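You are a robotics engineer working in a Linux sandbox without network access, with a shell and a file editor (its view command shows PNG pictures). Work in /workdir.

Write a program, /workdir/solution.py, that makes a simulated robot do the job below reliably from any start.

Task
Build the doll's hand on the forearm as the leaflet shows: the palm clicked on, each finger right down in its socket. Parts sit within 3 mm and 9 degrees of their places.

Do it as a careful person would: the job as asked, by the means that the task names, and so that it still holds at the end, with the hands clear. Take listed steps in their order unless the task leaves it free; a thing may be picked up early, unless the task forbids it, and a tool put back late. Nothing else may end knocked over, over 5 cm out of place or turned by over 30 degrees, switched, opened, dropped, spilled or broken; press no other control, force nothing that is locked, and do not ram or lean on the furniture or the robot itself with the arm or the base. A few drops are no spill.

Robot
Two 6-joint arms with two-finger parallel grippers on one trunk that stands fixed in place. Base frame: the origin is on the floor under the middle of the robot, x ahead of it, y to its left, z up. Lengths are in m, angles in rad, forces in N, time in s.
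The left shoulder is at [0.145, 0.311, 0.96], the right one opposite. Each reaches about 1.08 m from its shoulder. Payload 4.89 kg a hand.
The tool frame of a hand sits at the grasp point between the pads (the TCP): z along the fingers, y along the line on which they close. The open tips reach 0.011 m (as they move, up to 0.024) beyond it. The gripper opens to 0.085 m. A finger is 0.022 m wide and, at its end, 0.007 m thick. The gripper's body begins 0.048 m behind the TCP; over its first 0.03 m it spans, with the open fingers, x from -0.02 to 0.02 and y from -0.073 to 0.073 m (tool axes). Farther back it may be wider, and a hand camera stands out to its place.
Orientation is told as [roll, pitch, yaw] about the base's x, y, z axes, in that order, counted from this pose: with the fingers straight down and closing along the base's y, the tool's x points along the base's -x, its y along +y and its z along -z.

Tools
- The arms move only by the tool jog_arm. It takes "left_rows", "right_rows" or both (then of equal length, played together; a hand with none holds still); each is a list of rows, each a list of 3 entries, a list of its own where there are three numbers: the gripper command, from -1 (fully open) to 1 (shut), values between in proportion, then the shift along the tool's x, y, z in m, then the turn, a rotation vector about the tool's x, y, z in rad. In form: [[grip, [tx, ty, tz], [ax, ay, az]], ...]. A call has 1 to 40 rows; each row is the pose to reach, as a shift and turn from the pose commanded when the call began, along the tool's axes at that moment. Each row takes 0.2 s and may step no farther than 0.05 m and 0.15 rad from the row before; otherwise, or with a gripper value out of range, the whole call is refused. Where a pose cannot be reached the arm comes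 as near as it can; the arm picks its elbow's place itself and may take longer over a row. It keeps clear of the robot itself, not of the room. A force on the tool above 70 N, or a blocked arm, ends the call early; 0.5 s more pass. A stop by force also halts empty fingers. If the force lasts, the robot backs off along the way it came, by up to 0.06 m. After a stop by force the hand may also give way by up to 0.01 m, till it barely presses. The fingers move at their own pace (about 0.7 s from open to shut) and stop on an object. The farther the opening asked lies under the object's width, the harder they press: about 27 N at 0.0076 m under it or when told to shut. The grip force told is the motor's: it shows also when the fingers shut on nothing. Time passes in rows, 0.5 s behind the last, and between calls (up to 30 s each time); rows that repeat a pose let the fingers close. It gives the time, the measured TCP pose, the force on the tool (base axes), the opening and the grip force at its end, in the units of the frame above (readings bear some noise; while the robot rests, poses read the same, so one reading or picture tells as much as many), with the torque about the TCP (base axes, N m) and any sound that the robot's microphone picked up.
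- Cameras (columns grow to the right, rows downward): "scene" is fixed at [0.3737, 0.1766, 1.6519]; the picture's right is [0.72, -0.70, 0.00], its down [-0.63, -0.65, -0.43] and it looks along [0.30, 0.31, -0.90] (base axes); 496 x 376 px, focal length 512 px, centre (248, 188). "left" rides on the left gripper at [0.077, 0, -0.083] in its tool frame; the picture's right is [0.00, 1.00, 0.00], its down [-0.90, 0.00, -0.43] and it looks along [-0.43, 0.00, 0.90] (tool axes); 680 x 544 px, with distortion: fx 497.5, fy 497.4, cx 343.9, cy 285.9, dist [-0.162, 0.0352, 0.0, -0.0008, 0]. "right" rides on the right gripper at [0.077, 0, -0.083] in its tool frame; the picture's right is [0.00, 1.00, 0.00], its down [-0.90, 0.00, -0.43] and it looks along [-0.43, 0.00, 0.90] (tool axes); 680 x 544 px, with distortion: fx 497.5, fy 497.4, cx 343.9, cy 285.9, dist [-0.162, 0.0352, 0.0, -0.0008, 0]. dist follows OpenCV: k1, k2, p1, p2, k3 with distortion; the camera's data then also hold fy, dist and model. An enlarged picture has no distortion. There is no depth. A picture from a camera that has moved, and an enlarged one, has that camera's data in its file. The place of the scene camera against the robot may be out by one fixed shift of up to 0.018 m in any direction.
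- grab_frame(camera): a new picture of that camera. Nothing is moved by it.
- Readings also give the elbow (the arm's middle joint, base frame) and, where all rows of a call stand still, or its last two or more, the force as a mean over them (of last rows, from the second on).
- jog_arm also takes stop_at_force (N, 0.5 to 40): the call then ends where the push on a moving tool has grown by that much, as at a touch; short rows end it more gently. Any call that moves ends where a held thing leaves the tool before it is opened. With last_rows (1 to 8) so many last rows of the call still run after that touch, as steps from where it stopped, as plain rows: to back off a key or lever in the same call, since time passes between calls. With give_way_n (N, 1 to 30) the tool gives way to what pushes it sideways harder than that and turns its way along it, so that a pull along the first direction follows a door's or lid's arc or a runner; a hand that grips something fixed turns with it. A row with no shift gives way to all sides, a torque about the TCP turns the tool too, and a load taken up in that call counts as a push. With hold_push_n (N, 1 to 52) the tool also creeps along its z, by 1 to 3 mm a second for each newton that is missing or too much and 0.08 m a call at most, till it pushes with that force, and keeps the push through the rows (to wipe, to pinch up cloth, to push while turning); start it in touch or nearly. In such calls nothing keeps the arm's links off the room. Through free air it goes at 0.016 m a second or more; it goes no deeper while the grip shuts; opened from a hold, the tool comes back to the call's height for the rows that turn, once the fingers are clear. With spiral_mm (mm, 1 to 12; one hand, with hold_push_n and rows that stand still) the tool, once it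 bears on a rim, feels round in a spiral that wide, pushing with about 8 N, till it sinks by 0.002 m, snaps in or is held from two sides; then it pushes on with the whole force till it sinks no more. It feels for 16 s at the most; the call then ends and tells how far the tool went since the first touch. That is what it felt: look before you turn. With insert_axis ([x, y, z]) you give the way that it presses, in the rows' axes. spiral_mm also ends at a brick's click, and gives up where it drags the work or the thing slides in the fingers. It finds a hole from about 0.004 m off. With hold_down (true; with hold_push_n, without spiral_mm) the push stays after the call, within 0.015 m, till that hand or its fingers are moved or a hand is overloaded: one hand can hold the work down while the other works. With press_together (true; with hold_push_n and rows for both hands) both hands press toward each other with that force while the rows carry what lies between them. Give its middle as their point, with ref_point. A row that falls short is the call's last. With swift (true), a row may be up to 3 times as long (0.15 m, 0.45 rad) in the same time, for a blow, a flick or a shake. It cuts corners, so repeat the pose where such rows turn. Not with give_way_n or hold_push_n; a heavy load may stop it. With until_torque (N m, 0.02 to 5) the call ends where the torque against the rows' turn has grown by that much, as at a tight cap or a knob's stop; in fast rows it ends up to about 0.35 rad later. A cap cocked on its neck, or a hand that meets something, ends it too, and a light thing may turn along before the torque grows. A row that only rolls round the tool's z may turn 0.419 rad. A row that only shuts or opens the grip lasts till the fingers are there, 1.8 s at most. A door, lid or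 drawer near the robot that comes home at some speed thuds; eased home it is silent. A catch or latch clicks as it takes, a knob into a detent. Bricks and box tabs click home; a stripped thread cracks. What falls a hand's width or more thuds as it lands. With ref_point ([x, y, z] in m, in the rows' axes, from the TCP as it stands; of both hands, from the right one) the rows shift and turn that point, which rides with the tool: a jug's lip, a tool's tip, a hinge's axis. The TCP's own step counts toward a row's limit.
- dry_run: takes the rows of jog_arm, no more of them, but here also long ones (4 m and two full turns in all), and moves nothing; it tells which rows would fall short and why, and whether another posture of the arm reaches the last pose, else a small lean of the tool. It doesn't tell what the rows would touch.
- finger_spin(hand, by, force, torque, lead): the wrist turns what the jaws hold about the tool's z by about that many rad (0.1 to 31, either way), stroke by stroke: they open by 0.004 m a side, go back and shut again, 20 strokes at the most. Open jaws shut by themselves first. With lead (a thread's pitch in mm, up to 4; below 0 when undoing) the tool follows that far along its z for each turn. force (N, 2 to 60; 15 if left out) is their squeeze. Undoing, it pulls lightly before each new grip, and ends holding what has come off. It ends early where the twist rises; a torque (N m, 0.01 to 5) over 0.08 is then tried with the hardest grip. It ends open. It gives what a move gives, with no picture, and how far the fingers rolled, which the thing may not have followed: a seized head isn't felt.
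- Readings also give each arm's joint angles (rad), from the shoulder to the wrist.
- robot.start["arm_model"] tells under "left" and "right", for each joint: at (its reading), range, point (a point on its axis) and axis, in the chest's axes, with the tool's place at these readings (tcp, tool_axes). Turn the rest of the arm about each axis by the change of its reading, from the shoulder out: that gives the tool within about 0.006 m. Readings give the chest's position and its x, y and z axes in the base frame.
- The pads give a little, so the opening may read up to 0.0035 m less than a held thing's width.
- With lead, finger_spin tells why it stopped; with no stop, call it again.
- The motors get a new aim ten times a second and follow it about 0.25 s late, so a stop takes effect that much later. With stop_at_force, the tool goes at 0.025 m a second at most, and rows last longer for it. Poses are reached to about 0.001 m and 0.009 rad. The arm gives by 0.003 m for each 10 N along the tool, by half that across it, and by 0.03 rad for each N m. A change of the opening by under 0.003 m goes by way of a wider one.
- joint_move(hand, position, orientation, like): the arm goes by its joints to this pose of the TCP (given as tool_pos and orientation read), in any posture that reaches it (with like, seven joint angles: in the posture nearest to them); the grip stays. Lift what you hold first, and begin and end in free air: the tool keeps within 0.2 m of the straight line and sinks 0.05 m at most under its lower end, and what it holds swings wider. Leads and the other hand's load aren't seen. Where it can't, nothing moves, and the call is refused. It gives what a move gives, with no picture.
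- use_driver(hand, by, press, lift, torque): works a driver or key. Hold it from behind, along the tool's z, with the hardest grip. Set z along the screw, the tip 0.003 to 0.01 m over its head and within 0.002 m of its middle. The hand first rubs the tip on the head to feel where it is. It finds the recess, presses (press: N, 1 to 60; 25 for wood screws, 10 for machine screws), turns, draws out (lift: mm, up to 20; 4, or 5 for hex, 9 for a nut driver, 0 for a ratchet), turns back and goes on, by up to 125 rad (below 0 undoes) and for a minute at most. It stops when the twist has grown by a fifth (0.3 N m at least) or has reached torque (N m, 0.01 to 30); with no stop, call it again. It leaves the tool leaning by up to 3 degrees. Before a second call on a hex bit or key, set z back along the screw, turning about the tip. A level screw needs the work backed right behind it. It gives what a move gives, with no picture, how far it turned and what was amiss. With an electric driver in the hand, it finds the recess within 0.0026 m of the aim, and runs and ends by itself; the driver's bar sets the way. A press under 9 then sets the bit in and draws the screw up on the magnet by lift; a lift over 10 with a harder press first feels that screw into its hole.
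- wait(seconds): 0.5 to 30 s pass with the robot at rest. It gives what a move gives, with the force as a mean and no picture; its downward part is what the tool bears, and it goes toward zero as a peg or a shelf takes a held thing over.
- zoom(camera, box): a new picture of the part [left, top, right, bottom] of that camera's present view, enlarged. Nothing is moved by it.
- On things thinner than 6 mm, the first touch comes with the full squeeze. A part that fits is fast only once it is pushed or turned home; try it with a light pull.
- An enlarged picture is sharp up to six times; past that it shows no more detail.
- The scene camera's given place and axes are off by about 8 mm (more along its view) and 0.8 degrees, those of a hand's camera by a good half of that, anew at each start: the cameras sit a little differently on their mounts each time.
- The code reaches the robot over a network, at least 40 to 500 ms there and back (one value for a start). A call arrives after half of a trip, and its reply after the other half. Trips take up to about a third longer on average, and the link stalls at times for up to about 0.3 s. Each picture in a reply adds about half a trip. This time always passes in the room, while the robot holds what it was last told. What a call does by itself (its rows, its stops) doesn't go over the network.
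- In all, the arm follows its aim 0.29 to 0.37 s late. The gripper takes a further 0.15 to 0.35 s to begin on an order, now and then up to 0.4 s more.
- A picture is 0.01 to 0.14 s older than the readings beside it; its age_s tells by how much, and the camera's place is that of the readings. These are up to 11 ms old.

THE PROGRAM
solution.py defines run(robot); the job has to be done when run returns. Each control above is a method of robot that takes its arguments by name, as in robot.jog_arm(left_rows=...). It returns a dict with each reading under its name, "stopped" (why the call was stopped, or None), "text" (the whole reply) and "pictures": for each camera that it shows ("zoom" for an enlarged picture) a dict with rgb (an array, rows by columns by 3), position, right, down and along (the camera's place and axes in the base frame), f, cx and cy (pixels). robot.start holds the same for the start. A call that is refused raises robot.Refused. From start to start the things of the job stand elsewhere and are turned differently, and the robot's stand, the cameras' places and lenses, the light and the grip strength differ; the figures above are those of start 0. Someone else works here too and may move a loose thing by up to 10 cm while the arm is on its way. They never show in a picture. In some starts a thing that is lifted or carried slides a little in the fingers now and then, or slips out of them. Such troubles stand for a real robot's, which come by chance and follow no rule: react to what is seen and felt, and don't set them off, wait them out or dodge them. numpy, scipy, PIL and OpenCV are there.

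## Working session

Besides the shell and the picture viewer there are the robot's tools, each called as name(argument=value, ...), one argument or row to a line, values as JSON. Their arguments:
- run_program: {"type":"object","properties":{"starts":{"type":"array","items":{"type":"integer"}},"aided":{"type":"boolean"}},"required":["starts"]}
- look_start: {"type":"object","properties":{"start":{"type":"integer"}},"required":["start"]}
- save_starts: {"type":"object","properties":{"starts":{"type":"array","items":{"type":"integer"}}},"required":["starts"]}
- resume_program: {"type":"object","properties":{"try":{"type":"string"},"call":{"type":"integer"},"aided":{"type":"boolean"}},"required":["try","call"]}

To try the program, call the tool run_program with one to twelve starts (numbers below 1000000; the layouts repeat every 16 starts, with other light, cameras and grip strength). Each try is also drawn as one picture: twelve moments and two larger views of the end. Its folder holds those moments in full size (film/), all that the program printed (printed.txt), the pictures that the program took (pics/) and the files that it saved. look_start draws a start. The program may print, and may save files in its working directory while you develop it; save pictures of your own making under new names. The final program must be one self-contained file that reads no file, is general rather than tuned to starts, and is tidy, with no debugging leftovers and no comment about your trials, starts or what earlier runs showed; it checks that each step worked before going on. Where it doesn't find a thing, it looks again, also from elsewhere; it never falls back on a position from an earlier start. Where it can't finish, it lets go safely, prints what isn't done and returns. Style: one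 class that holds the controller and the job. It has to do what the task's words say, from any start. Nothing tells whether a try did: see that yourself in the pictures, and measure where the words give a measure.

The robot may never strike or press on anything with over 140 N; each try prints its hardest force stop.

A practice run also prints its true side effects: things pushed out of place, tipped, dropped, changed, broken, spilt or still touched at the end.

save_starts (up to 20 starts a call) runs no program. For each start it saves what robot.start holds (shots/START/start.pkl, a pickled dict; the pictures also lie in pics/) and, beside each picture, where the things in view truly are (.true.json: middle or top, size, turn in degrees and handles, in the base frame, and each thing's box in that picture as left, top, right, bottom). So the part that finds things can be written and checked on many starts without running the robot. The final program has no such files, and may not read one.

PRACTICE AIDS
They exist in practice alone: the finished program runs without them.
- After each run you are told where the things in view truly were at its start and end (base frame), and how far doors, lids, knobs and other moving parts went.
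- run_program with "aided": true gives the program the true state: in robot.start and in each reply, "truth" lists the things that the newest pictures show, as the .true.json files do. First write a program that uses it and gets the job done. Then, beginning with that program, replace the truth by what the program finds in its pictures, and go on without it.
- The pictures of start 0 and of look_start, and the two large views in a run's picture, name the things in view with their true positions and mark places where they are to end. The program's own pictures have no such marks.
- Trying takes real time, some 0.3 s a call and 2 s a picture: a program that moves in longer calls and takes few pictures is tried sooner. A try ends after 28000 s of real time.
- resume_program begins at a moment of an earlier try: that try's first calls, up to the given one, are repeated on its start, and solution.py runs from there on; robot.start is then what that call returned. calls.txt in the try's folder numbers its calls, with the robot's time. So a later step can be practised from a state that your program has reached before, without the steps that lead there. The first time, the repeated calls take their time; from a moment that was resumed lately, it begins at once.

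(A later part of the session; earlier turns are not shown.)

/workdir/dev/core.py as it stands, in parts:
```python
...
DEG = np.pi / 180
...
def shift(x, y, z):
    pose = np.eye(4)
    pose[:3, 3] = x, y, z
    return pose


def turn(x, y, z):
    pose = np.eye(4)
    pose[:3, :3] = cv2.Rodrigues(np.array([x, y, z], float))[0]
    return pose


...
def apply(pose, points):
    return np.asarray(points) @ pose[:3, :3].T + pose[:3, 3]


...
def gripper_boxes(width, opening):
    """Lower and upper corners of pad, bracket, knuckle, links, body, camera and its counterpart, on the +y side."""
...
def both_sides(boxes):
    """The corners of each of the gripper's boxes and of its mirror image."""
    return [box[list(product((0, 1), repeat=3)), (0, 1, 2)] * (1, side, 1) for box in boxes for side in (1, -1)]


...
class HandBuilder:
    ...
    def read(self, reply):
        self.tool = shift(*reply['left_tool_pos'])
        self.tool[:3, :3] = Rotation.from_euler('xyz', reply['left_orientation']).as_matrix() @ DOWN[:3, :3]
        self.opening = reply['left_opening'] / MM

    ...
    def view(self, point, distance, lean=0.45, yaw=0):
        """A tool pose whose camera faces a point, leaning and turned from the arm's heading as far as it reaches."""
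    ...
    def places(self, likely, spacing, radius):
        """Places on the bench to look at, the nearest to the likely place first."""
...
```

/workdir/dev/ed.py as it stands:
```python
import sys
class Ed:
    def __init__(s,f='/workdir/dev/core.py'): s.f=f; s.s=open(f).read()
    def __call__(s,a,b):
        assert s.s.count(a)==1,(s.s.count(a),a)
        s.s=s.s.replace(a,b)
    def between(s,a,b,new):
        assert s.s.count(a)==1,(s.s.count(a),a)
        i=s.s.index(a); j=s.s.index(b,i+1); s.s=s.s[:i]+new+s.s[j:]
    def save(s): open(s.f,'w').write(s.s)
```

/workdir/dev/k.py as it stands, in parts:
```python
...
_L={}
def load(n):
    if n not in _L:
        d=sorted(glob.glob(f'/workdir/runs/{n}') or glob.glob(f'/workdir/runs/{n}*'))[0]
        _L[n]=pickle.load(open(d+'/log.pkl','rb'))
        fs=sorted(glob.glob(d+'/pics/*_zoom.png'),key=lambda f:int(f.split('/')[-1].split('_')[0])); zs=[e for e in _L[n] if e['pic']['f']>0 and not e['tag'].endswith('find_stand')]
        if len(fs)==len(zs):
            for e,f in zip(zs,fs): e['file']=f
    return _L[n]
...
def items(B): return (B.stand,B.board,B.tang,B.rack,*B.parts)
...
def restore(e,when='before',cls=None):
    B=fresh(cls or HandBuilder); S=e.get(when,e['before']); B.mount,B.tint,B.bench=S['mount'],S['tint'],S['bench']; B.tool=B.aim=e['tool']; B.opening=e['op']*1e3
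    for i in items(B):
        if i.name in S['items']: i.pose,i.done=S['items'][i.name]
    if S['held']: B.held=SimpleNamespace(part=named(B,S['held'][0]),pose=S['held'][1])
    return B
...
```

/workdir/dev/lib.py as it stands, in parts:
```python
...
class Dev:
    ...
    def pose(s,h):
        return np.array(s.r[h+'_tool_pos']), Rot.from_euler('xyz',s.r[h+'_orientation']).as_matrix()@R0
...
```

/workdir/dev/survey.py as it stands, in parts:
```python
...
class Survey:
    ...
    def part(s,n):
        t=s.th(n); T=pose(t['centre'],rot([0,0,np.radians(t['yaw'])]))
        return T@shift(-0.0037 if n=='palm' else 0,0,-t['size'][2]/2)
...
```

View /workdir/runs/041_start90/film.png

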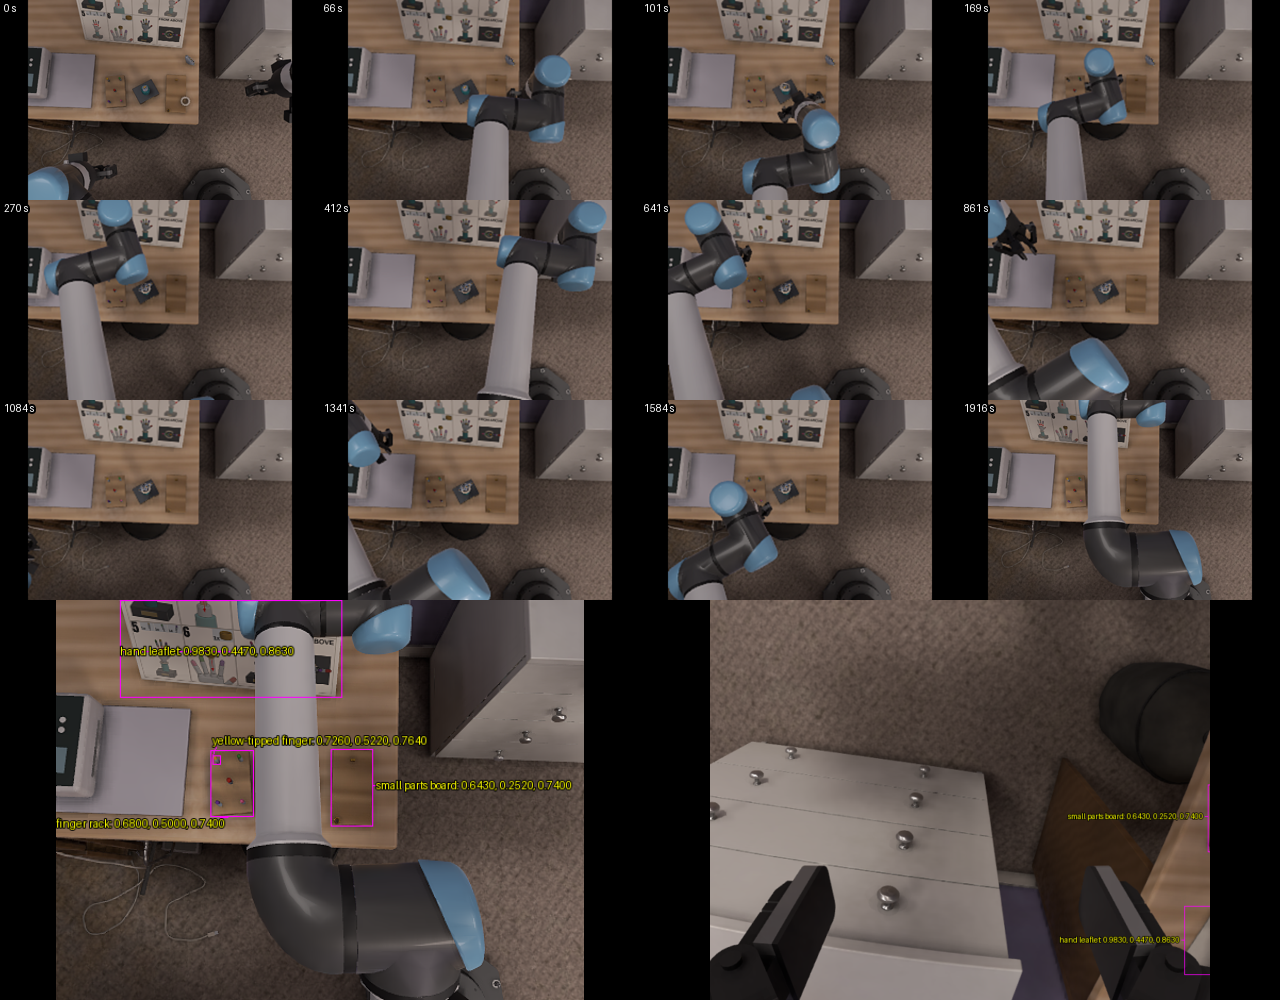

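```bash
cd /workdir/dev; cat > w2.py <<'E'
from k import *
for k in range(16):
    T={}
    for f in glob.glob(f'/workdir/shots/{k}/pics/*.true.json')+glob.glob(f'/workdir/shots/{k}/*.true.json'):
        j=json.load(open(f))
        for t in (j if isinstance(j,list) else j.get('things',[])): T[t['name']]=t
    st=pickle.load(open(f'/workdir/shots/{k}/start.pkl','rb'))
    sh=np.add(st['chest position'],st['arm_model']['left']['point'][0])
    if k==0: print(list(T))
    s=next((t for n,t in T.items() if 'forearm' in n or 'stand' in n),None); l=next((t for n,t in T.items() if 'leaflet' in n),None)
    if not(s and l): print(k,'missing',list(T)); continue
    sc=np.array(s['centre']); lc=np.array(l['centre'])
    L=shift(*lc)@turn(0,0,l['yaw']*DEG)
    loc=apply(inv(L),sc)
    corners=apply(L,[(x*l['size'][0]/2,np.sign(loc[1])*l['size'][1]/2,0) for x in np.linspace(-1,1,9)])
    beh=norm((corners-sh)[:,:2],axis=1)-norm((sc-sh)[:2])
    print(k,'stand',sc[:2],'r %.2f'%norm((sc-sh)[:2]),'yaw',s['yaw'],'leaflet yaw',l['yaw'],'stand in leaflet',loc[:2],'behind min %.3f'%beh.min(),'near %.3f'%norm((corners-sc)[:,:2],axis=1).min(), l['size'])
E
python3 w2.py
```

```text
['forearm stand', 'lace cuff', 'purple-tipped finger', 'pink-tipped finger', 'red-tipped thumb', 'yellow-tipped finger', 'green-tipped finger', 'gold ring', 'doll palm', 'finger rack', 'small parts board']
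0 missing ['forearm stand', 'lace cuff', 'purple-tipped finger', 'pink-tipped finger', 'red-tipped thumb', 'yellow-tipped finger', 'green-tipped finger', 'gold ring', 'doll palm', 'finger rack', 'small parts board']
1 missing ['forearm stand', 'lace cuff', 'purple-tipped finger', 'pink-tipped finger', 'red-tipped thumb', 'yellow-tipped finger', 'green-tipped finger', 'gold ring', 'doll palm', 'finger rack', 'small parts board']
2 missing ['forearm stand', 'lace cuff', 'purple-tipped finger', 'pink-tipped finger', 'red-tipped thumb', 'yellow-tipped finger', 'green-tipped finger', 'gold ring', 'doll palm', 'small parts board']
3 missing ['forearm stand', 'lace cuff', 'purple-tipped finger', 'pink-tipped finger', 'red-tipped thumb', 'yellow-tipped finger', 'green-tipped finger', 'gold ring', 'doll palm', 'small parts board', 'finger rack']
4 missing ['forearm stand', 'lace cuff', 'purple-tipped finger', 'pink-tipped finger', 'red-tipped thumb', 'yellow-tipped finger', 'green-tipped finger', 'gold ring', 'doll palm', 'small parts board', 'finger rack', 'closed laptop']
5 missing ['forearm stand', 'lace cuff', 'purple-tipped finger', 'pink-tipped finger', 'red-tipped thumb', 'yellow-tipped finger', 'green-tipped finger', 'gold ring', 'doll palm', 'finger rack', 'small parts board', 'closed laptop']
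6 missing ['forearm stand', 'lace cuff', 'purple-tipped finger', 'pink-tipped finger', 'red-tipped thumb', 'yellow-tipped finger', 'green-tipped finger', 'gold ring', 'doll palm', 'small parts board', 'finger rack']
7 missing ['forearm stand', 'lace cuff', 'purple-tipped finger', 'pink-tipped finger', 'red-tipped thumb', 'yellow-tipped finger', 'green-tipped finger', 'gold ring', 'doll palm', 'small parts board', 'finger rack']
8 missing ['forearm stand', 'lace cuff', 'purple-tipped finger', 'pink-tipped finger', 'red-tipped thumb', 'yellow-tipped finger', 'green-tipped finger', 'gold ring', 'doll palm', 'finger rack', 'small parts board']
9 missing ['forearm stand', 'lace cuff', 'purple-tipped finger', 'pink-tipped finger', 'red-tipped thumb', 'yellow-tipped finger', 'green-tipped finger', 'gold ring', 'doll palm', 'small parts board', 'finger rack']
10 missing ['forearm stand', 'lace cuff', 'purple-tipped finger', 'pink-tipped finger', 'red-tipped thumb', 'yellow-tipped finger', 'green-tipped finger', 'gold ring', 'doll palm', 'small parts board']
11 missing ['forearm stand', 'lace cuff', 'purple-tipped finger', 'pink-tipped finger', 'red-tipped thumb', 'yellow-tipped finger', 'gold ring', 'doll palm', 'small parts board', 'finger rack']
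12 missing ['forearm stand', 'lace cuff', 'purple-tipped finger', 'pink-tipped finger', 'red-tipped thumb', 'yellow-tipped finger', 'green-tipped finger', 'gold ring', 'doll palm', 'small parts board', 'finger rack']
13 missing ['forearm stand', 'lace cuff', 'purple-tipped finger', 'pink-tipped finger', 'red-tipped thumb', 'yellow-tipped finger', 'green-tipped finger', 'gold ring', 'doll palm', 'finger rack', 'small parts board']
14 missing ['forearm stand', 'lace cuff', 'purple-tipped finger', 'pink-tipped finger', 'red-tipped thumb', 'yellow-tipped finger', 'green-tipped finger', 'gold ring', 'doll palm', 'small parts board', 'finger rack']
15 missing ['forearm stand', 'lace cuff', 'purple-tipped finger', 'pink-tipped finger', 'red-tipped thumb', 'yellow-tipped finger', 'green-tipped finger', 'gold ring', 'doll palm', 'small parts board']
```

```bash
cd /workdir/dev; grep -n "purple" ../runs/041_start88/dbg.txt | grep "=====" | head; cat ../runs/041_start88/printed.txt; grep -n -A400 "===== purple" ../runs/041_start88/dbg.txt | grep -E "=====|SETBACK|plan|inspect \[|make_room|creep.*stopped|PIC.*grasp" | cut -c1-260 | head -60
```

```text
923:===== purple finger
961:===== purple finger
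1018:===== purple finger
1037:===== purple finger
1086:===== purple finger
1112:===== purple finger
1139:===== purple finger
1165:===== purple finger
cuff #18 ok ; palm #74 ok .|.|.; pink #193 ok ; red #247 ok .; green #321 ok .|.; yellow #416 ok ; purple #451 FAIL [578, 346, 734] t90 .|no room to take|something in way|something in way|something in way|something in way|something in way; ring #586 ok ; []
calls 612 pictures 167 t 1612 cpu 174
923:===== purple finger
935-  inspect [0.8s] purple finger [ 0.6  0.1 -1.2] tilt 0 yaw 31 (true 0 -98 age 0)
936-  plan [0.1s] lie None awk False leeway 0.002 run 0.04 cost 3.8 opening 18 in part [-6.  0. 57.] z [0.0, 0.0, -1.0] take [30.6  0.  -0.   0. ] put [ 6.3 -7.6  9.3 35.2]
940-    #460 t=1227 PIC[122] build/build/place/grasp
955-  SETBACK DROP the purple finger
961:===== purple finger
981-  inspect [0.2s] purple finger None
1000-  inspect [1.1s] purple finger [0.3 0.3 0.2] tilt 90 yaw 180 (true 90 90 age 0)
1001-  plan [6.0s] None
1002-    #487 t=1290 build/place/make_room/slide/set_opening x1 at [529.3 291.5 962.6] rpy [0. 5. 1.] err [ 0.1  0.1 -0.1] [ 0. -0.  0.] F [0.3, -0.2, 0.6] op 0.0431   
1003-    #488 t=1291 build/place/make_room/slide/fly/move x1 at [530.  291.  968.9] rpy [0. 5. 1.] err [-0.6 -0.4  0.1] [ 0. -0.  0.] F [-0.7, -0.2, 0.3] op 0.0431   
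1004-    #489 t=1298 build/place/make_room/slide/fly/move x28 at [552.2 450.5 967.5] rpy [  1.  60. 117.] err [-1.7 -0.4  0.2] [-2. -0. -5.] F [-0.3, 0.7, 0.1] op 0.0431   
1005-    #490 t=1306 build/place/make_room/slide/fly/creep/move x24 at [551.7 448.6 801.5] rpy [  1.  60. 117.] err [-0.4  0.9  1.2] [-2. -0. -4.] F [-0.9, 0.5, -0.2] op 0.0431 {'stop_at_force': 6}  
1006-    #491 t=1308 build/place/make_room/slide/creep/move x6 at [561.9 430.5 789.6] rpy [ -1.  60. 116.] err [-0.3 -0.2  0.1] [2. 2. 6.] F [0.7, 0.5, -0.2] op 0.0431 {'stop_at_force': 6}  
1007-    #492 t=1310 build/place/make_room/slide/creep/move x4 at [568.  419.  782.2] rpy [ -1.  60. 116.] err [-0.3 -0.5  0.1] [2. 2. 6.] F [0.1, 0.3, -0.6] op 0.0431 {'stop_at_force': 6}  
1008-    #493 t=1312 build/place/make_room/slide/set_opening x4 at [567.7 419.  782.3] rpy [ -1.  60. 116.] err [-0.2 -0.1 -0.1] [1. 1. 3.] F [-3.5, -0.9, 1.3] op 0.034   
1009-    #494 t=1317 build/place/make_room/slide/move x19 at [616.1 432.1 782.2] rpy [ -0.  60. 116.] err [-1.   0.7  0.9] [ 1. -5.  1.] F [0.2, 0.7, -3.9] op 0.034 {'stop_at_force': 25}  
1010-    #495 t=1320 build/place/make_room/slide/let_go/set_opening x3 at [616.6 432.3 782.2] rpy [ -0.  60. 116.] err [-0.7 -0.   0.7] [-1. -4.  2.] F [-0.1, 1.1, 0.1] op 0.0432   
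1011-    #496 t=1322 build/place/make_room/slide/let_go x6 at [598.5 473.2 810.3] rpy [  1.  60. 117.] err [ 1.4 -2.1 -0.2] [-0.  2. -5.] F [0.1, 1.0, -0.6] op 0.0432   
1012-    #497 t=1324 build/place/make_room/slide/follow_stand/fly/move x5 at [597.  474.5 970.2] rpy [  0.  60. 117.] err [-0.6  0.8 -1.8] [ 2. -2. -0.] F [1.1, 1.3, 0.4] op 0.0854   
1013-    #498 t=1330 build/place/make_room/slide/follow_stand/fly/move x28 at [ 581.1  402.6 1021.9] rpy [-0. -1. 13.] err [3.  0.5 0.3] [ 3. -5. -1.] F [-0.5, -0.1, -0.1] op 0.0854   
1014-    #499 t=1330 PIC[131] build/build/place/make_room/slide/follow_stand
1017-  make_room [1.3s] slid [18.  31.5  0. ] [ 9.4 35.7  0. ]
1018:===== purple finger
1029-  inspect [0.9s] purple finger [0.3 0.2 0.2] tilt 90 yaw -180 (true 90 90 age 0)
1030-  plan [5.9s] None
1031-  make_room [0.0s] slid [18.  31.5  0. ] [ 9.4 35.7  0. ]
1032-  SETBACK there is no room to take the purple finger
1037:===== purple finger
1054-  inspect [0.5s] purple finger None
1071-  inspect [0.8s] purple finger [-0.1  0.3  0.2] tilt 90 yaw -179 (true 90 90 age 0)
1072-  plan [2.1s] lie 0 awk False leeway 0.002 run 0.04 cost 8.6 opening 18 in part [21.  0. 40.] z [-1.0, 0.0, -0.0] take [ 6.8 -0.   0.  -6.2] put [ 25.2  -0.    0.  -70.2]
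1076-    #521 t=1386 PIC[141] build/build/place/grasp
1078-    #523 t=1390 build/place/grasp/creep/move x6 at [562.4 345.7 762. ] rpy [0. 0. 0.] err [-1.  -0.1 -6.8] [-2.  1.  0.] F [0.3, 0.4, 0.4] op 0.0184 {'stop_at_force': 6} stopped in row 5 (left hand): the force on the tool changed by as much as was asked; 
1080-  SETBACK something is in the way
1086:===== purple finger
1096-  inspect [0.8s] purple finger [0.  0.3 0.2] tilt 90 yaw -179 (true 90 90 age 0)
1097-  plan [2.2s] lie 0 awk False leeway 0.002 run 0.04 cost 10.4 opening 58 in part [19.5  6.  24. ] z [-1.0, 0.0, -0.0] take [-0.3  0.2 15.  90.9] put [23.4 -0.   0.  21.6]
1102-    #536 t=1422 PIC[145] build/build/place/grasp
1104-    #538 t=1426 build/place/grasp/creep/move x6 at [578.  346.  759.4] rpy [ -0. -15.  90.] err [-0.3  0.1 -4.9] [ 4. -3.  5.] F [-0.1, 0.1, 0.8] op 0.0584 {'stop_at_force': 6} stopped in row 5 (left hand): the force on the tool changed by as much as was 
1106-  SETBACK something is in the way
1112:===== purple finger
1122-  inspect [0.8s] purple finger [-0.1  0.4  0.2] tilt 90 yaw -180 (true 90 90 age 0)
1123-  plan [2.2s] lie 0 awk True leeway 0.002 run 0.04 cost 10.3 opening 58 in part [18.9  8.5 24. ] z [-1.0, 0.0, -0.0] take [-6.9  4.1 29.7 98.3] put [23.6 -0.   0.  21.4]
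1124-  make_room [0.0s] slid [18.  31.5  0. ] [ 9.4 35.7  0. ]
1129-    #551 t=1462 PIC[149] build/build/place/grasp
1131-    #553 t=1467 build/place/grasp/creep/move x6 at [577.9 342.3 760. ] rpy [  0. -30.  92.] err [-0.9  0.1 -5.4] [-1.  1. -3.] F [0.8, -0.4, 1.6] op 0.0584 {'stop_at_force': 6} stopped in row 5 (left hand): the force on the tool changed by as much as was 
1133-  SETBACK something is in the way
1139:===== purple finger
1149-  inspect [0.8s] purple finger [0.1 0.5 0.2] tilt 90 yaw -179 (true 90 90 age 0)
1150-  plan [2.2s] lie 0 awk True leeway 0.002 run 0.04 cost 9.8 opening 18 in part [23.3  0.  40. ] z [-0.97, 0.0, -0.26] take [  7.7 -14.9  -1.7  -6.5] put [ 32.5  -3.3 -14.6 -77.1]
1151-  make_room [0.0s] slid [18.  31.5  0. ] [ 9.4 35.7  0. ]
1155-    #565 t=1499 PIC[153] build/build/place/grasp
1157-    #567 t=1503 build/place/grasp/creep/move x6 at [559.3 346.9 764. ] rpy [ -0. -15.   0.] err [ 0.3  0.7 -6.9] [3. 5. 1.] F [-0.8, 0.2, 0.6] op 0.0186 {'stop_at_force': 6} stopped in row 5 (left hand): the force on the tool changed by as much as was ask
1159-  SETBACK something is in the way
1165:===== purple finger
1175-  inspect [0.9s] purple finger [-0.1  0.5  0.2] tilt 90 yaw -179 (true 90 90 age 0)
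1176-  plan [2.3s] lie 0 awk False leeway 0.002 run 0.04 cost 10.3 opening 58 in part [-18.9  -8.5  24. ] z [1.0, -0.0, -0.0] take [ -6.9   4.3  29.7 -81.4] put [  23.5   -0.     0.  -158.5]
1181-    #580 t=1536 PIC[157] build/build/place/grasp
1183-    #582 t=1540 build/place/grasp/creep/move x6 at [577.3 340.5 759.9] rpy [ -0.  30. -90.] err [-0.7 -0.4 -6.2] [1. 7. 2.] F [-0.1, 0.1, 0.0] op 0.0582 {'stop_at_force': 6} stopped in row 5 (left hand): the force on the tool changed by as much as was ask
```

```bash
cd /workdir/dev; python3 k.py 041_start88:129,131,139-141,145 3 560; sed -n 1055,1082p ../runs/041_start88/dbg.txt | cut -c1-220; cat > w2.py <<'E'
from k import *
import os,k as K
seen={}
for d in sorted(glob.glob('/workdir/runs/0[34]*')):
    if not os.path.exists(d+'/log.pkl'): continue
    n=os.path.basename(d); k=int(n.split('start')[1])%16
    if k in seen: continue
    L=load(n); T=L[min(len(L)-1,30)]['T']; K._L.clear()
    st=pickle.load(open(f'/workdir/shots/{k}/start.pkl','rb'))
    sh=np.add(st['chest position'],st['arm_model']['left']['point'][0])
    s=T.get('forearm stand'); l=T.get('hand leaflet')
    if not(s and l): continue
    sc=np.array(s['centre']); lc=np.array(l['centre'])
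    L=shift(*lc)@turn(0,0,l['yaw']*DEG)
    loc=apply(inv(L),sc)
    corners=apply(L,[(x*l['size'][0]/2,np.sign(loc[1])*l['size'][1]/2,0) for x in np.linspace(-1,1,9)])
    beh=norm((corners-sh)[:,:2],axis=1)-norm((sc-sh)[:2])
    seen[k]=(k,n,'stand',sc[:2],'r %.2f'%norm((sc-sh)[:2]),'yaw',s['yaw'],'leaflet yaw',l['yaw'],'stand in leaflet',loc[:2],'behind min %.3f'%beh.min(),'near %.3f'%norm((corners-sc)[:,:2],axis=1).min())
for k in sorted(seen): print(*seen[k])
E
python3 w2.py
```

```text
    #512 t=1364 build/locate/fly/move x6 at [499.3 339.3 996.7] rpy [0. 5. 7.] err [-0.7  0.6  1. ] [-2. -4. -1.] F [-0.5, 0.1, -1.1] op 0.0854   
    #513 t=1364 PIC[138] build/build/locate
  take_stock [1.3s] 
        board: [52.  -9.6 -0.1] tilt 0 yaw 79 (true 0 -101 age 0)
        tang: [661.2 278.8 734.1] tilt 0 yaw 74
        purple finger: [-2.8  0.3  5.3] tilt 89 yaw 110 (true 90 90 age 0)
        ring: [ 0.1  0.2 -1.1] tilt 42 yaw 171 (true 0 -28 age 0)
    #514 t=1368 build/locate/inspect/look_twice/fly/move x4 at [532.1 288.3 959.9] rpy [0. 5. 1.] err [-1.7 -1.4  1.5] [-4. -2. -4.] F [-0.7, -0.7, -0.4] op 0.0854   
    #515 t=1368 PIC[139] build/build/locate/inspect/look_twice
    #516 t=1371 build/locate/inspect/look_twice/fly/move x6 at [527.4 396.8 962.2] rpy [ 0.  6. 13.] err [ 1.4  1.8 -0.5] [0. 2. 4.] F [0.8, -0.3, 0.1] op 0.0854   
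    #517 t=1371 PIC[140] build/build/locate/inspect/look_twice
  take_stock [0.1s] 
        board: [52.  -9.6 -0.1] tilt 0 yaw 79 (true 0 -101 age 0)
        tang: [661.2 278.8 734.1] tilt 0 yaw 74
        purple finger: [-0.1  0.3 -0.7] tilt 91 yaw 80 (true 90 90 age 0)
        ring: [ 1.  -0.3 -2.3] tilt 43 yaw 169 (true 0 -28 age 0)
  inspect [0.8s] purple finger [-0.1  0.3  0.2] tilt 90 yaw -179 (true 90 90 age 0)
  plan [2.1s] lie 0 awk False leeway 0.002 run 0.04 cost 8.6 opening 18 in part [21.  0. 40.] z [-1.0, 0.0, -0.0] take [ 6.8 -0.   0.  -6.2] put [ 25.2  -0.    0.  -70.2]
    #518 t=1376 build/place/grasp/set_opening x1 at [527.4 396.8 962.1] rpy [ 0.  6. 13.] err [-0.   0.   0.1] [ 0.  0. -0.] F [-0.3, 0.2, 0.6] op 0.0184   
    #519 t=1378 build/place/grasp/fly/move x4 at [562.9 345.7 962.2] rpy [0. 0. 1.] err [-1.  -0.5 -0.7] [-3.  2. -2.] F [-0.2, -0.1, 0.4] op 0.0184   
    #520 t=1386 build/place/grasp/fly/creep/move x24 at [562.8 345.5 795.9] rpy [0. 0. 1.] err [-0.9 -0.7 -0.7] [-2.  2. -4.] F [1.4, -0.3, -0.8] op 0.0184 {'stop_at_force': 6}  
    #521 t=1386 PIC[141] build/build/place/grasp
    #522 t=1388 build/place/grasp/creep/move x4 at [561.6 346.1 785.6] rpy [0. 0. 0.] err [-0.2  0.3 -0.4] [-2.  1.  0.] F [0.3, -0.1, 0.5] op 0.0184 {'stop_at_force': 6}  
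    #523 t=1390 build/place/grasp/creep/move x6 at [562.4 345.7 762. ] rpy [0. 0. 0.] err [-1.  -0.1 -6.8] [-2.  1.  0.] F [0.3, 0.4, 0.4] op 0.0184 {'stop_at_force': 6} stopped in row 5 (left hand): the force on the too
    #524 t=1392 build/place/grasp/creep/move x2 at [561.5 346.9 785.9] rpy [0. 0. 0.] err [-0.   1.  -0.6] [-1. -1.  0.] F [0.2, -0.6, 0.3] op 0.0184   
  SETBACK something is in the way
    #525 t=1394 follow_stand/fly/move x6 at [561.3 346.6 960.4] rpy [0. 0. 0.] err [0.2 0.7 0.2] [-1. -1.  0.] F [1.0, -0.3, -0.8] op 0.0184   
    #526 t=1396 follow_stand/fly/move x5 at [ 585.   404.2 1023.4] rpy [-0. -0. 13.] err [-0.4  1.  -1.2] [ 3. -1. -2.] F [-0.3, 0.0, 0.1] op 0.0184   
0 030_start64 stand [0.68 0.39] r 0.62 yaw -113.0 leaflet yaw -102.0 stand in leaflet [ 0.05 -0.29] behind min 0.184 near 0.191
1 035_start97 stand [0.62 0.34] r 0.57 yaw -123.0 leaflet yaw -105.0 stand in leaflet [ 0.11 -0.31] behind min 0.211 near 0.214
2 031_start66 stand [0.66 0.37] r 0.60 yaw -99.0 leaflet yaw -108.0 stand in leaflet [ 0.13 -0.31] behind min 0.203 near 0.218
3 035_start99 stand [0.63 0.42] r 0.57 yaw -100.0 leaflet yaw -98.0 stand in leaflet [ 0.01 -0.31] behind min 0.205 near 0.211
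4 035_start100 stand [0.66 0.39] r 0.60 yaw -121.0 leaflet yaw -107.0 stand in leaflet [ 0.1  -0.32] behind min 0.202 near 0.220
5 035_start101 stand [0.69 0.4 ] r 0.63 yaw -113.0 leaflet yaw -96.0 stand in leaflet [ 0.03 -0.27] behind min 0.176 near 0.179
6 031_start70 stand [0.66 0.37] r 0.60 yaw -78.0 leaflet yaw -115.0 stand in leaflet [ 0.12 -0.26] behind min 0.138 near 0.166
7 035_start103 stand [0.6  0.38] r 0.54 yaw -98.0 leaflet yaw -98.0 stand in leaflet [ 0.07 -0.34] behind min 0.240 near 0.243
8 031_start56 stand [0.6  0.39] r 0.54 yaw -124.0 leaflet yaw -108.0 stand in leaflet [ 0.13 -0.3 ] behind min 0.189 near 0.206
9 031_start57 stand [0.66 0.39] r 0.60 yaw -98.0 leaflet yaw -108.0 stand in leaflet [ 0.09 -0.33] behind min 0.212 near 0.232
10 031_start58 stand [0.66 0.38] r 0.61 yaw -68.0 leaflet yaw -102.0 stand in leaflet [ 0.07 -0.3 ] behind min 0.201 near 0.208
11 031_start75 stand [0.82 0.21] r 0.79 yaw -162.0 leaflet yaw -151.0 stand in leaflet [ 0.12 -0.33] behind min 0.125 near 0.230
12 031_start60 stand [0.63 0.34] r 0.57 yaw -99.0 leaflet yaw -90.0 stand in leaflet [-0.01 -0.32] behind min 0.223 near 0.229
13 031_start61 stand [0.65 0.37] r 0.59 yaw -106.0 leaflet yaw -100.0 stand in leaflet [ 0.04 -0.34] behind min 0.242 near 0.245
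14 030_start62 stand [0.66 0.38] r 0.60 yaw -110.0 leaflet yaw -97.0 stand in leaflet [ 0.02 -0.34] behind min 0.243 near 0.244
15 031_start63 stand [0.84 0.2 ] r 0.81 yaw -175.0 leaflet yaw -153.0 stand in leaflet [ 0.1  -0.28] behind min 0.072 near 0.188
```

View /workdir/v/a.png

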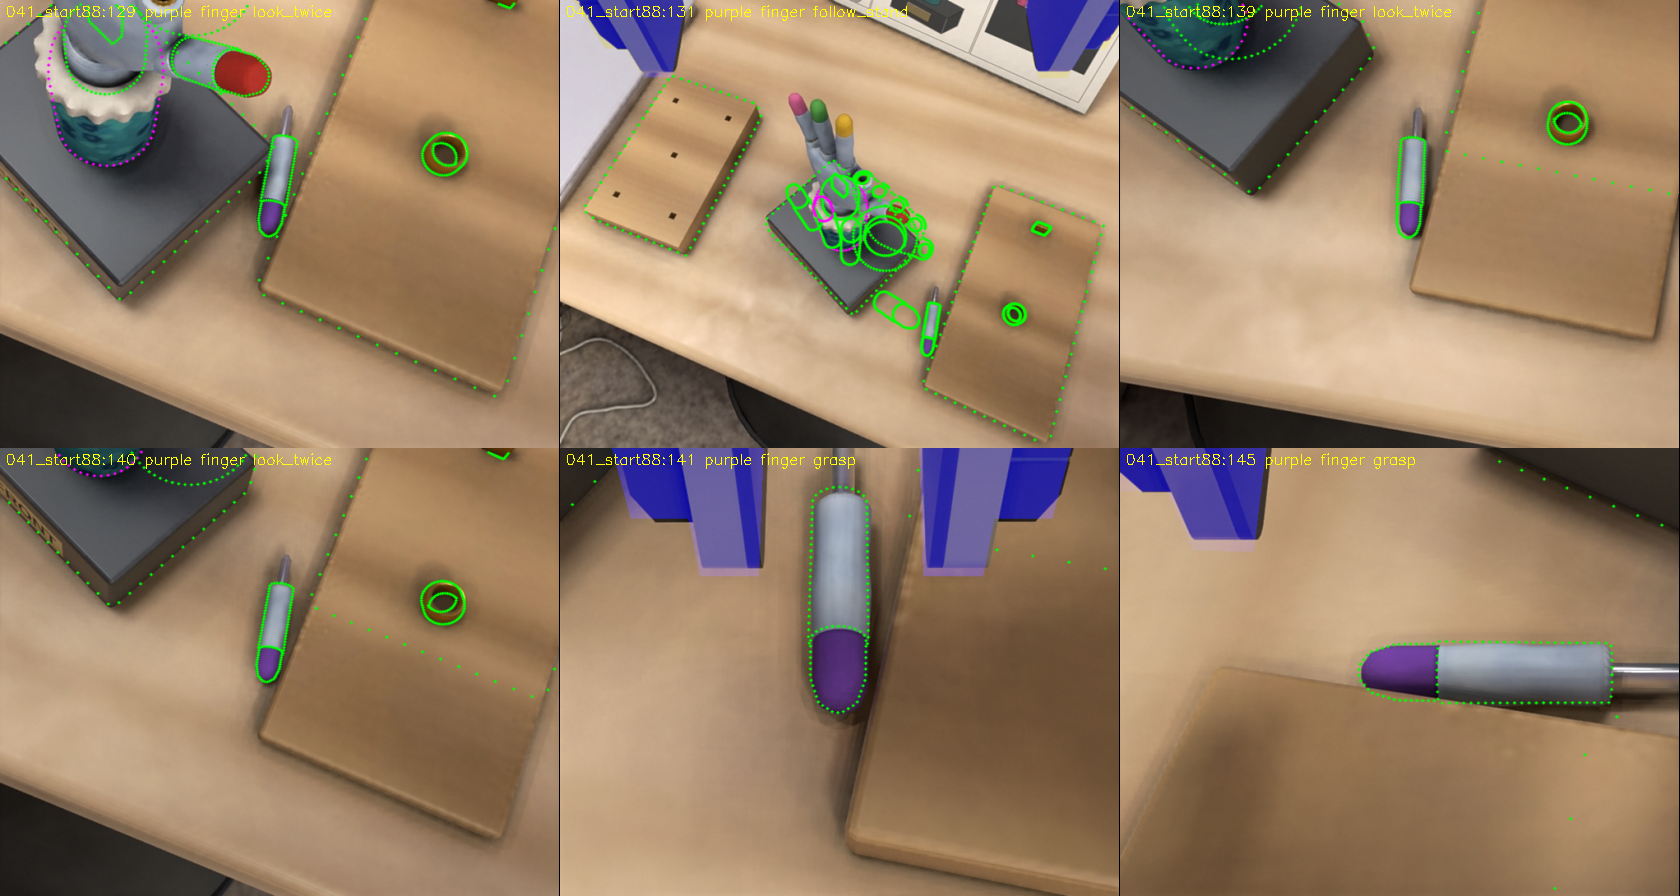

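```bash
cd /workdir/dev; cat > w3.py <<'E'
from k import *
import os,k as K
rows=[]
for d in sorted(glob.glob('/workdir/runs/0[34]*')):
    if not os.path.exists(d+'/log.pkl'): continue
    n=os.path.basename(d); k=int(n.split('start')[1])%16
    L=load(n); K._L.clear()
    st=pickle.load(open(f'/workdir/shots/{k}/start.pkl','rb'))
    sh=np.add(st['chest position'],st['arm_model']['left']['point'][0])
    l0=next((e['T']['hand leaflet'] for e in L if 'hand leaflet' in e['T']),None)
    if not l0: continue
    LF=shift(*l0['centre'])@turn(0,0,l0['yaw']*DEG)
    for i,e in enumerate(L):
        S=e['before']['items']['stand'][0]
        if S is None or e['tag'].endswith(('grasp','insert','set_down')): continue
        t=e['tool']; h=t[2,3]-0.73
        rad=norm((t[:3,3]-sh)[:2])-norm((S[:3,3]-sh)[:2])
        al=(inv(S)@t)[1,3]*np.sign(S[:2,1]@(S[:3,3]-sh)[:2])
        pts=apply(inv(LF)@t,np.vstack(both_sides(gripper_boxes(85,85))))
        z=pts[:,2]+0.1325; ins=(np.abs(pts[:,0])<0.25)&(z<0.29)
        gap=(-0.0965+0.58*z-pts[:,1])[ins].min(initial=1)
        rows.append((n,i,e['tag'].split('/',2)[-1],h,rad,al,gap))
pickle.dump(rows,open('/tmp/w3.pkl','wb'))
E
python3 w3.py; python3 - <<'E'
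import pickle,numpy as np,collections
R=pickle.load(open('/tmp/w3.pkl','rb')); print(len(R))
R.sort(key=lambda r:r[-1])
for r in R[:25]: print(r[:3],np.round(r[3:],3),'m %.3f'%(max(r[4],r[5])-0.5*r[3]))
for lim in (0.06,0.08,0.1,0.12):
    bad=[r for r in R if max(r[4],r[5])-0.5*r[3]>lim]; ok=[r[-1] for r in R if max(r[4],r[5])-0.5*r[3]<=lim]
    print(lim,len(bad),'min gap left %.3f'%min(ok),collections.Counter(r[2] for r in bad).most_common(5),len({r[0] for r in bad}))
E
```

```text
6379
('036_start118', 177, 'locate') [ 0.25   0.236  0.171 -0.044] m 0.111
('041_start90', 304, 'locate/inspect/look_twice') [ 0.193  0.314  0.145 -0.01 ] m 0.217
('036_start118', 193, 'locate') [ 0.268  0.206  0.14  -0.01 ] m 0.073
('041_start90', 305, 'locate/inspect/look_twice') [ 0.192  0.298  0.196 -0.009] m 0.202
('041_start90', 237, 'locate') [0.243 0.263 0.181 0.024] m 0.142
('041_start90', 111, 'locate/inspect/look_twice') [0.193 0.278 0.146 0.024] m 0.181
('031_start58', 107, 'locate') [0.248 0.261 0.179 0.03 ] m 0.137
('036_start118', 171, 'locate') [0.269 0.188 0.165 0.034] m 0.054
('041_start90', 161, 'locate/inspect/look_twice') [0.192 0.267 0.133 0.034] m 0.171
('037_start68', 185, 'locate') [0.233 0.285 0.211 0.037] m 0.169
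('040_start84', 124, 'locate') [0.233 0.285 0.211 0.038] m 0.168
('041_start90', 232, 'locate/inspect/look_twice') [0.201 0.256 0.111 0.051] m 0.156
('041_start90', 231, 'locate/inspect/look_twice') [0.204 0.238 0.159 0.056] m 0.136
('041_start90', 299, 'locate/inspect/look_twice') [0.189 0.239 0.097 0.06 ] m 0.145
('041_start90', 236, 'locate/inspect/look_twice') [0.204 0.246 0.121 0.062] m 0.144
('036_start118', 188, 'locate') [0.267 0.163 0.154 0.063] m 0.030
('041_start90', 300, 'locate/inspect/look_twice') [0.188 0.22  0.148 0.065] m 0.126
('036_start118', 153, 'locate') [0.27  0.166 0.123 0.067] m 0.030
('031_start58', 117, 'locate') [0.267 0.229 0.134 0.069] m 0.095
('041_start90', 229, 'locate/inspect/look_twice') [0.206 0.239 0.095 0.07 ] m 0.136
('041_start90', 230, 'locate/inspect/look_twice') [0.205 0.224 0.148 0.071] m 0.122
('040_start84', 243, 'locate') [0.244 0.287 0.212 0.072] m 0.165
('041_start90', 296, 'locate') [0.27  0.225 0.13  0.074] m 0.090
('036_start118', 137, 'locate') [0.268 0.151 0.109 0.078] m 0.017
('037_start115', 74, 'locate/inspect/look_twice') [0.212 0.213 0.221 0.089] m 0.115
0.06 159 min gap left 0.034 [('locate/inspect/look_twice', 95), ('locate', 64)] 35
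0.08 104 min gap left -0.010 [('locate/inspect/look_twice', 63), ('locate', 41)] 25
0.1 67 min gap left -0.010 [('locate/inspect/look_twice', 41), ('locate', 26)] 15
0.12 42 min gap left -0.044 [('locate/inspect/look_twice', 29), ('locate', 13)] 10
```

```bash
cd /workdir/dev; cp core.py core_041.py; python3 - <<'E'
from ed import Ed
e=Ed()
e('''                part.pose = pose if quality > (0.15 if part is self.ring else 0.4) else None
''','''                part.pose = pose if quality > {'ring': 0.15, 'cuff': 0.5}.get(part.name, 0.4) else None
''')
e('''            if self.effort(tool) < np.inf:
                return tool
''','''            if self.effort(tool) < np.inf and self.short_of_leaflet(tool):
                return tool
''')
e('''    def effort(self, tool):
''','''    def short_of_leaflet(self, tool):
        """Whether the gripper stays in front of the leaflet, which leans back behind the stand."""
        if self.stand.pose is None:
            return True
        here, stand = ((pose[:3, 3] - self.shoulder)[:2] for pose in (tool, self.stand.pose))
        back = self.stand.pose[:2, 1] * np.sign(self.stand.pose[:2, 1] @ stand)
        return max(norm(here) - norm(stand), (here - stand) @ back) < 0.06 + 0.5 * (tool[2, 3] - self.bench)

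    def effort(self, tool):
''')
e.save()
E
cat > w4.py <<'E'
from k import *
import os,k as K
# every place that a sweep may ask for must still have a view
bad=0;tot=0;far=[]
for n in ['030_start64','035_start97','031_start66','035_start99','035_start100','035_start101','031_start70','035_start103','031_start56','031_start57','031_start58','031_start75','031_start60','031_start61','030_start62','031_start63']:
    L=load(n); K._L.clear(); B=restore(L[20],'before'); B.held=None
    st=pickle.load(open(f'/workdir/shots/{int(n.split("start")[1])%16}/start.pkl','rb'))
    B.shoulder=np.add(st['chest position'],st['arm_model']['left']['point'][0])
    miss=[]
    for place in B.places(B.stand.pose[:3,3],0.17,0.4):
        for d,lean,yaw in ((0.38,0.35,0),(0.38,0,0),(0.38,.35,-1.3),(0.38,.35,1.3),(0.28,.35,0),(0.28,-.2,1.3),(0.28,.05,-1.3)):
            tot+=1
            try:
                t=B.view(place,d,lean,yaw); s=apply(inv(t@B.camera_on_tool),place); miss.append(norm(s[:2])/s[2])
            except Setback: bad+=1; print(n,apply(inv(B.stand.pose),place),d,lean,yaw)
    print(n,np.percentile(miss,[50,90,100]))
print(bad,tot)
E
python3 w4.py
```

```text
030_start64 [0.   0.   0.07]
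035_start97 [0.   0.   0.07]
031_start66 [0.   0.   0.11]
035_start99 [0.   0.   0.07]
035_start100 [0.   0.   0.09]
035_start101 [0.   0.   0.07]
031_start70 [0.   0.   0.07]
035_start103 [0.   0.   0.11]
031_start56 [0.   0.   0.12]
031_start57 [0.   0.   0.11]
031_start58 [0.  0.  0.1]
031_start75 [0.   0.   0.11]
031_start60 [0.   0.   0.11]
031_start61 [0.   0.   0.07]
030_start62 [0.   0.   0.07]
031_start63 [0.   0.   0.11]
0 1757
```

```bash
cd /workdir; cp dev/core.py solution.py; awk 'length>120' solution.py | wc -l; python3 -c "import ast;ast.parse(open('solution.py').read())"; cat dev/z3.py
```

```text
0
import sys,glob,cv2,numpy as np
from sheet import sheet
ims=[];names=[]
for d in sorted(glob.glob('/workdir/runs/'+sys.argv[1]+'*')):
    fs=sorted(glob.glob(d+'/pics/*_zoom.png'),key=lambda f:int(f.split('/')[-1].split('_')[0]))
    a=[cv2.imread(f)[...,::-1] for f in fs[-3:]]
    big=cv2.resize(a[0][::-1,::-1],(680,544)); s=[cv2.resize(x[::-1,::-1][122:422,190:490],(272,272),interpolation=cv2.INTER_AREA) for x in a[1:]]
    im=np.hstack([big[:544,100:580],np.vstack(s)]); ims.append(np.clip(im*1.25,0,255).astype(np.uint8)); names.append(d.split('/')[-1])
sheet(ims,names,cols=3,w=560,flip=False)
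```

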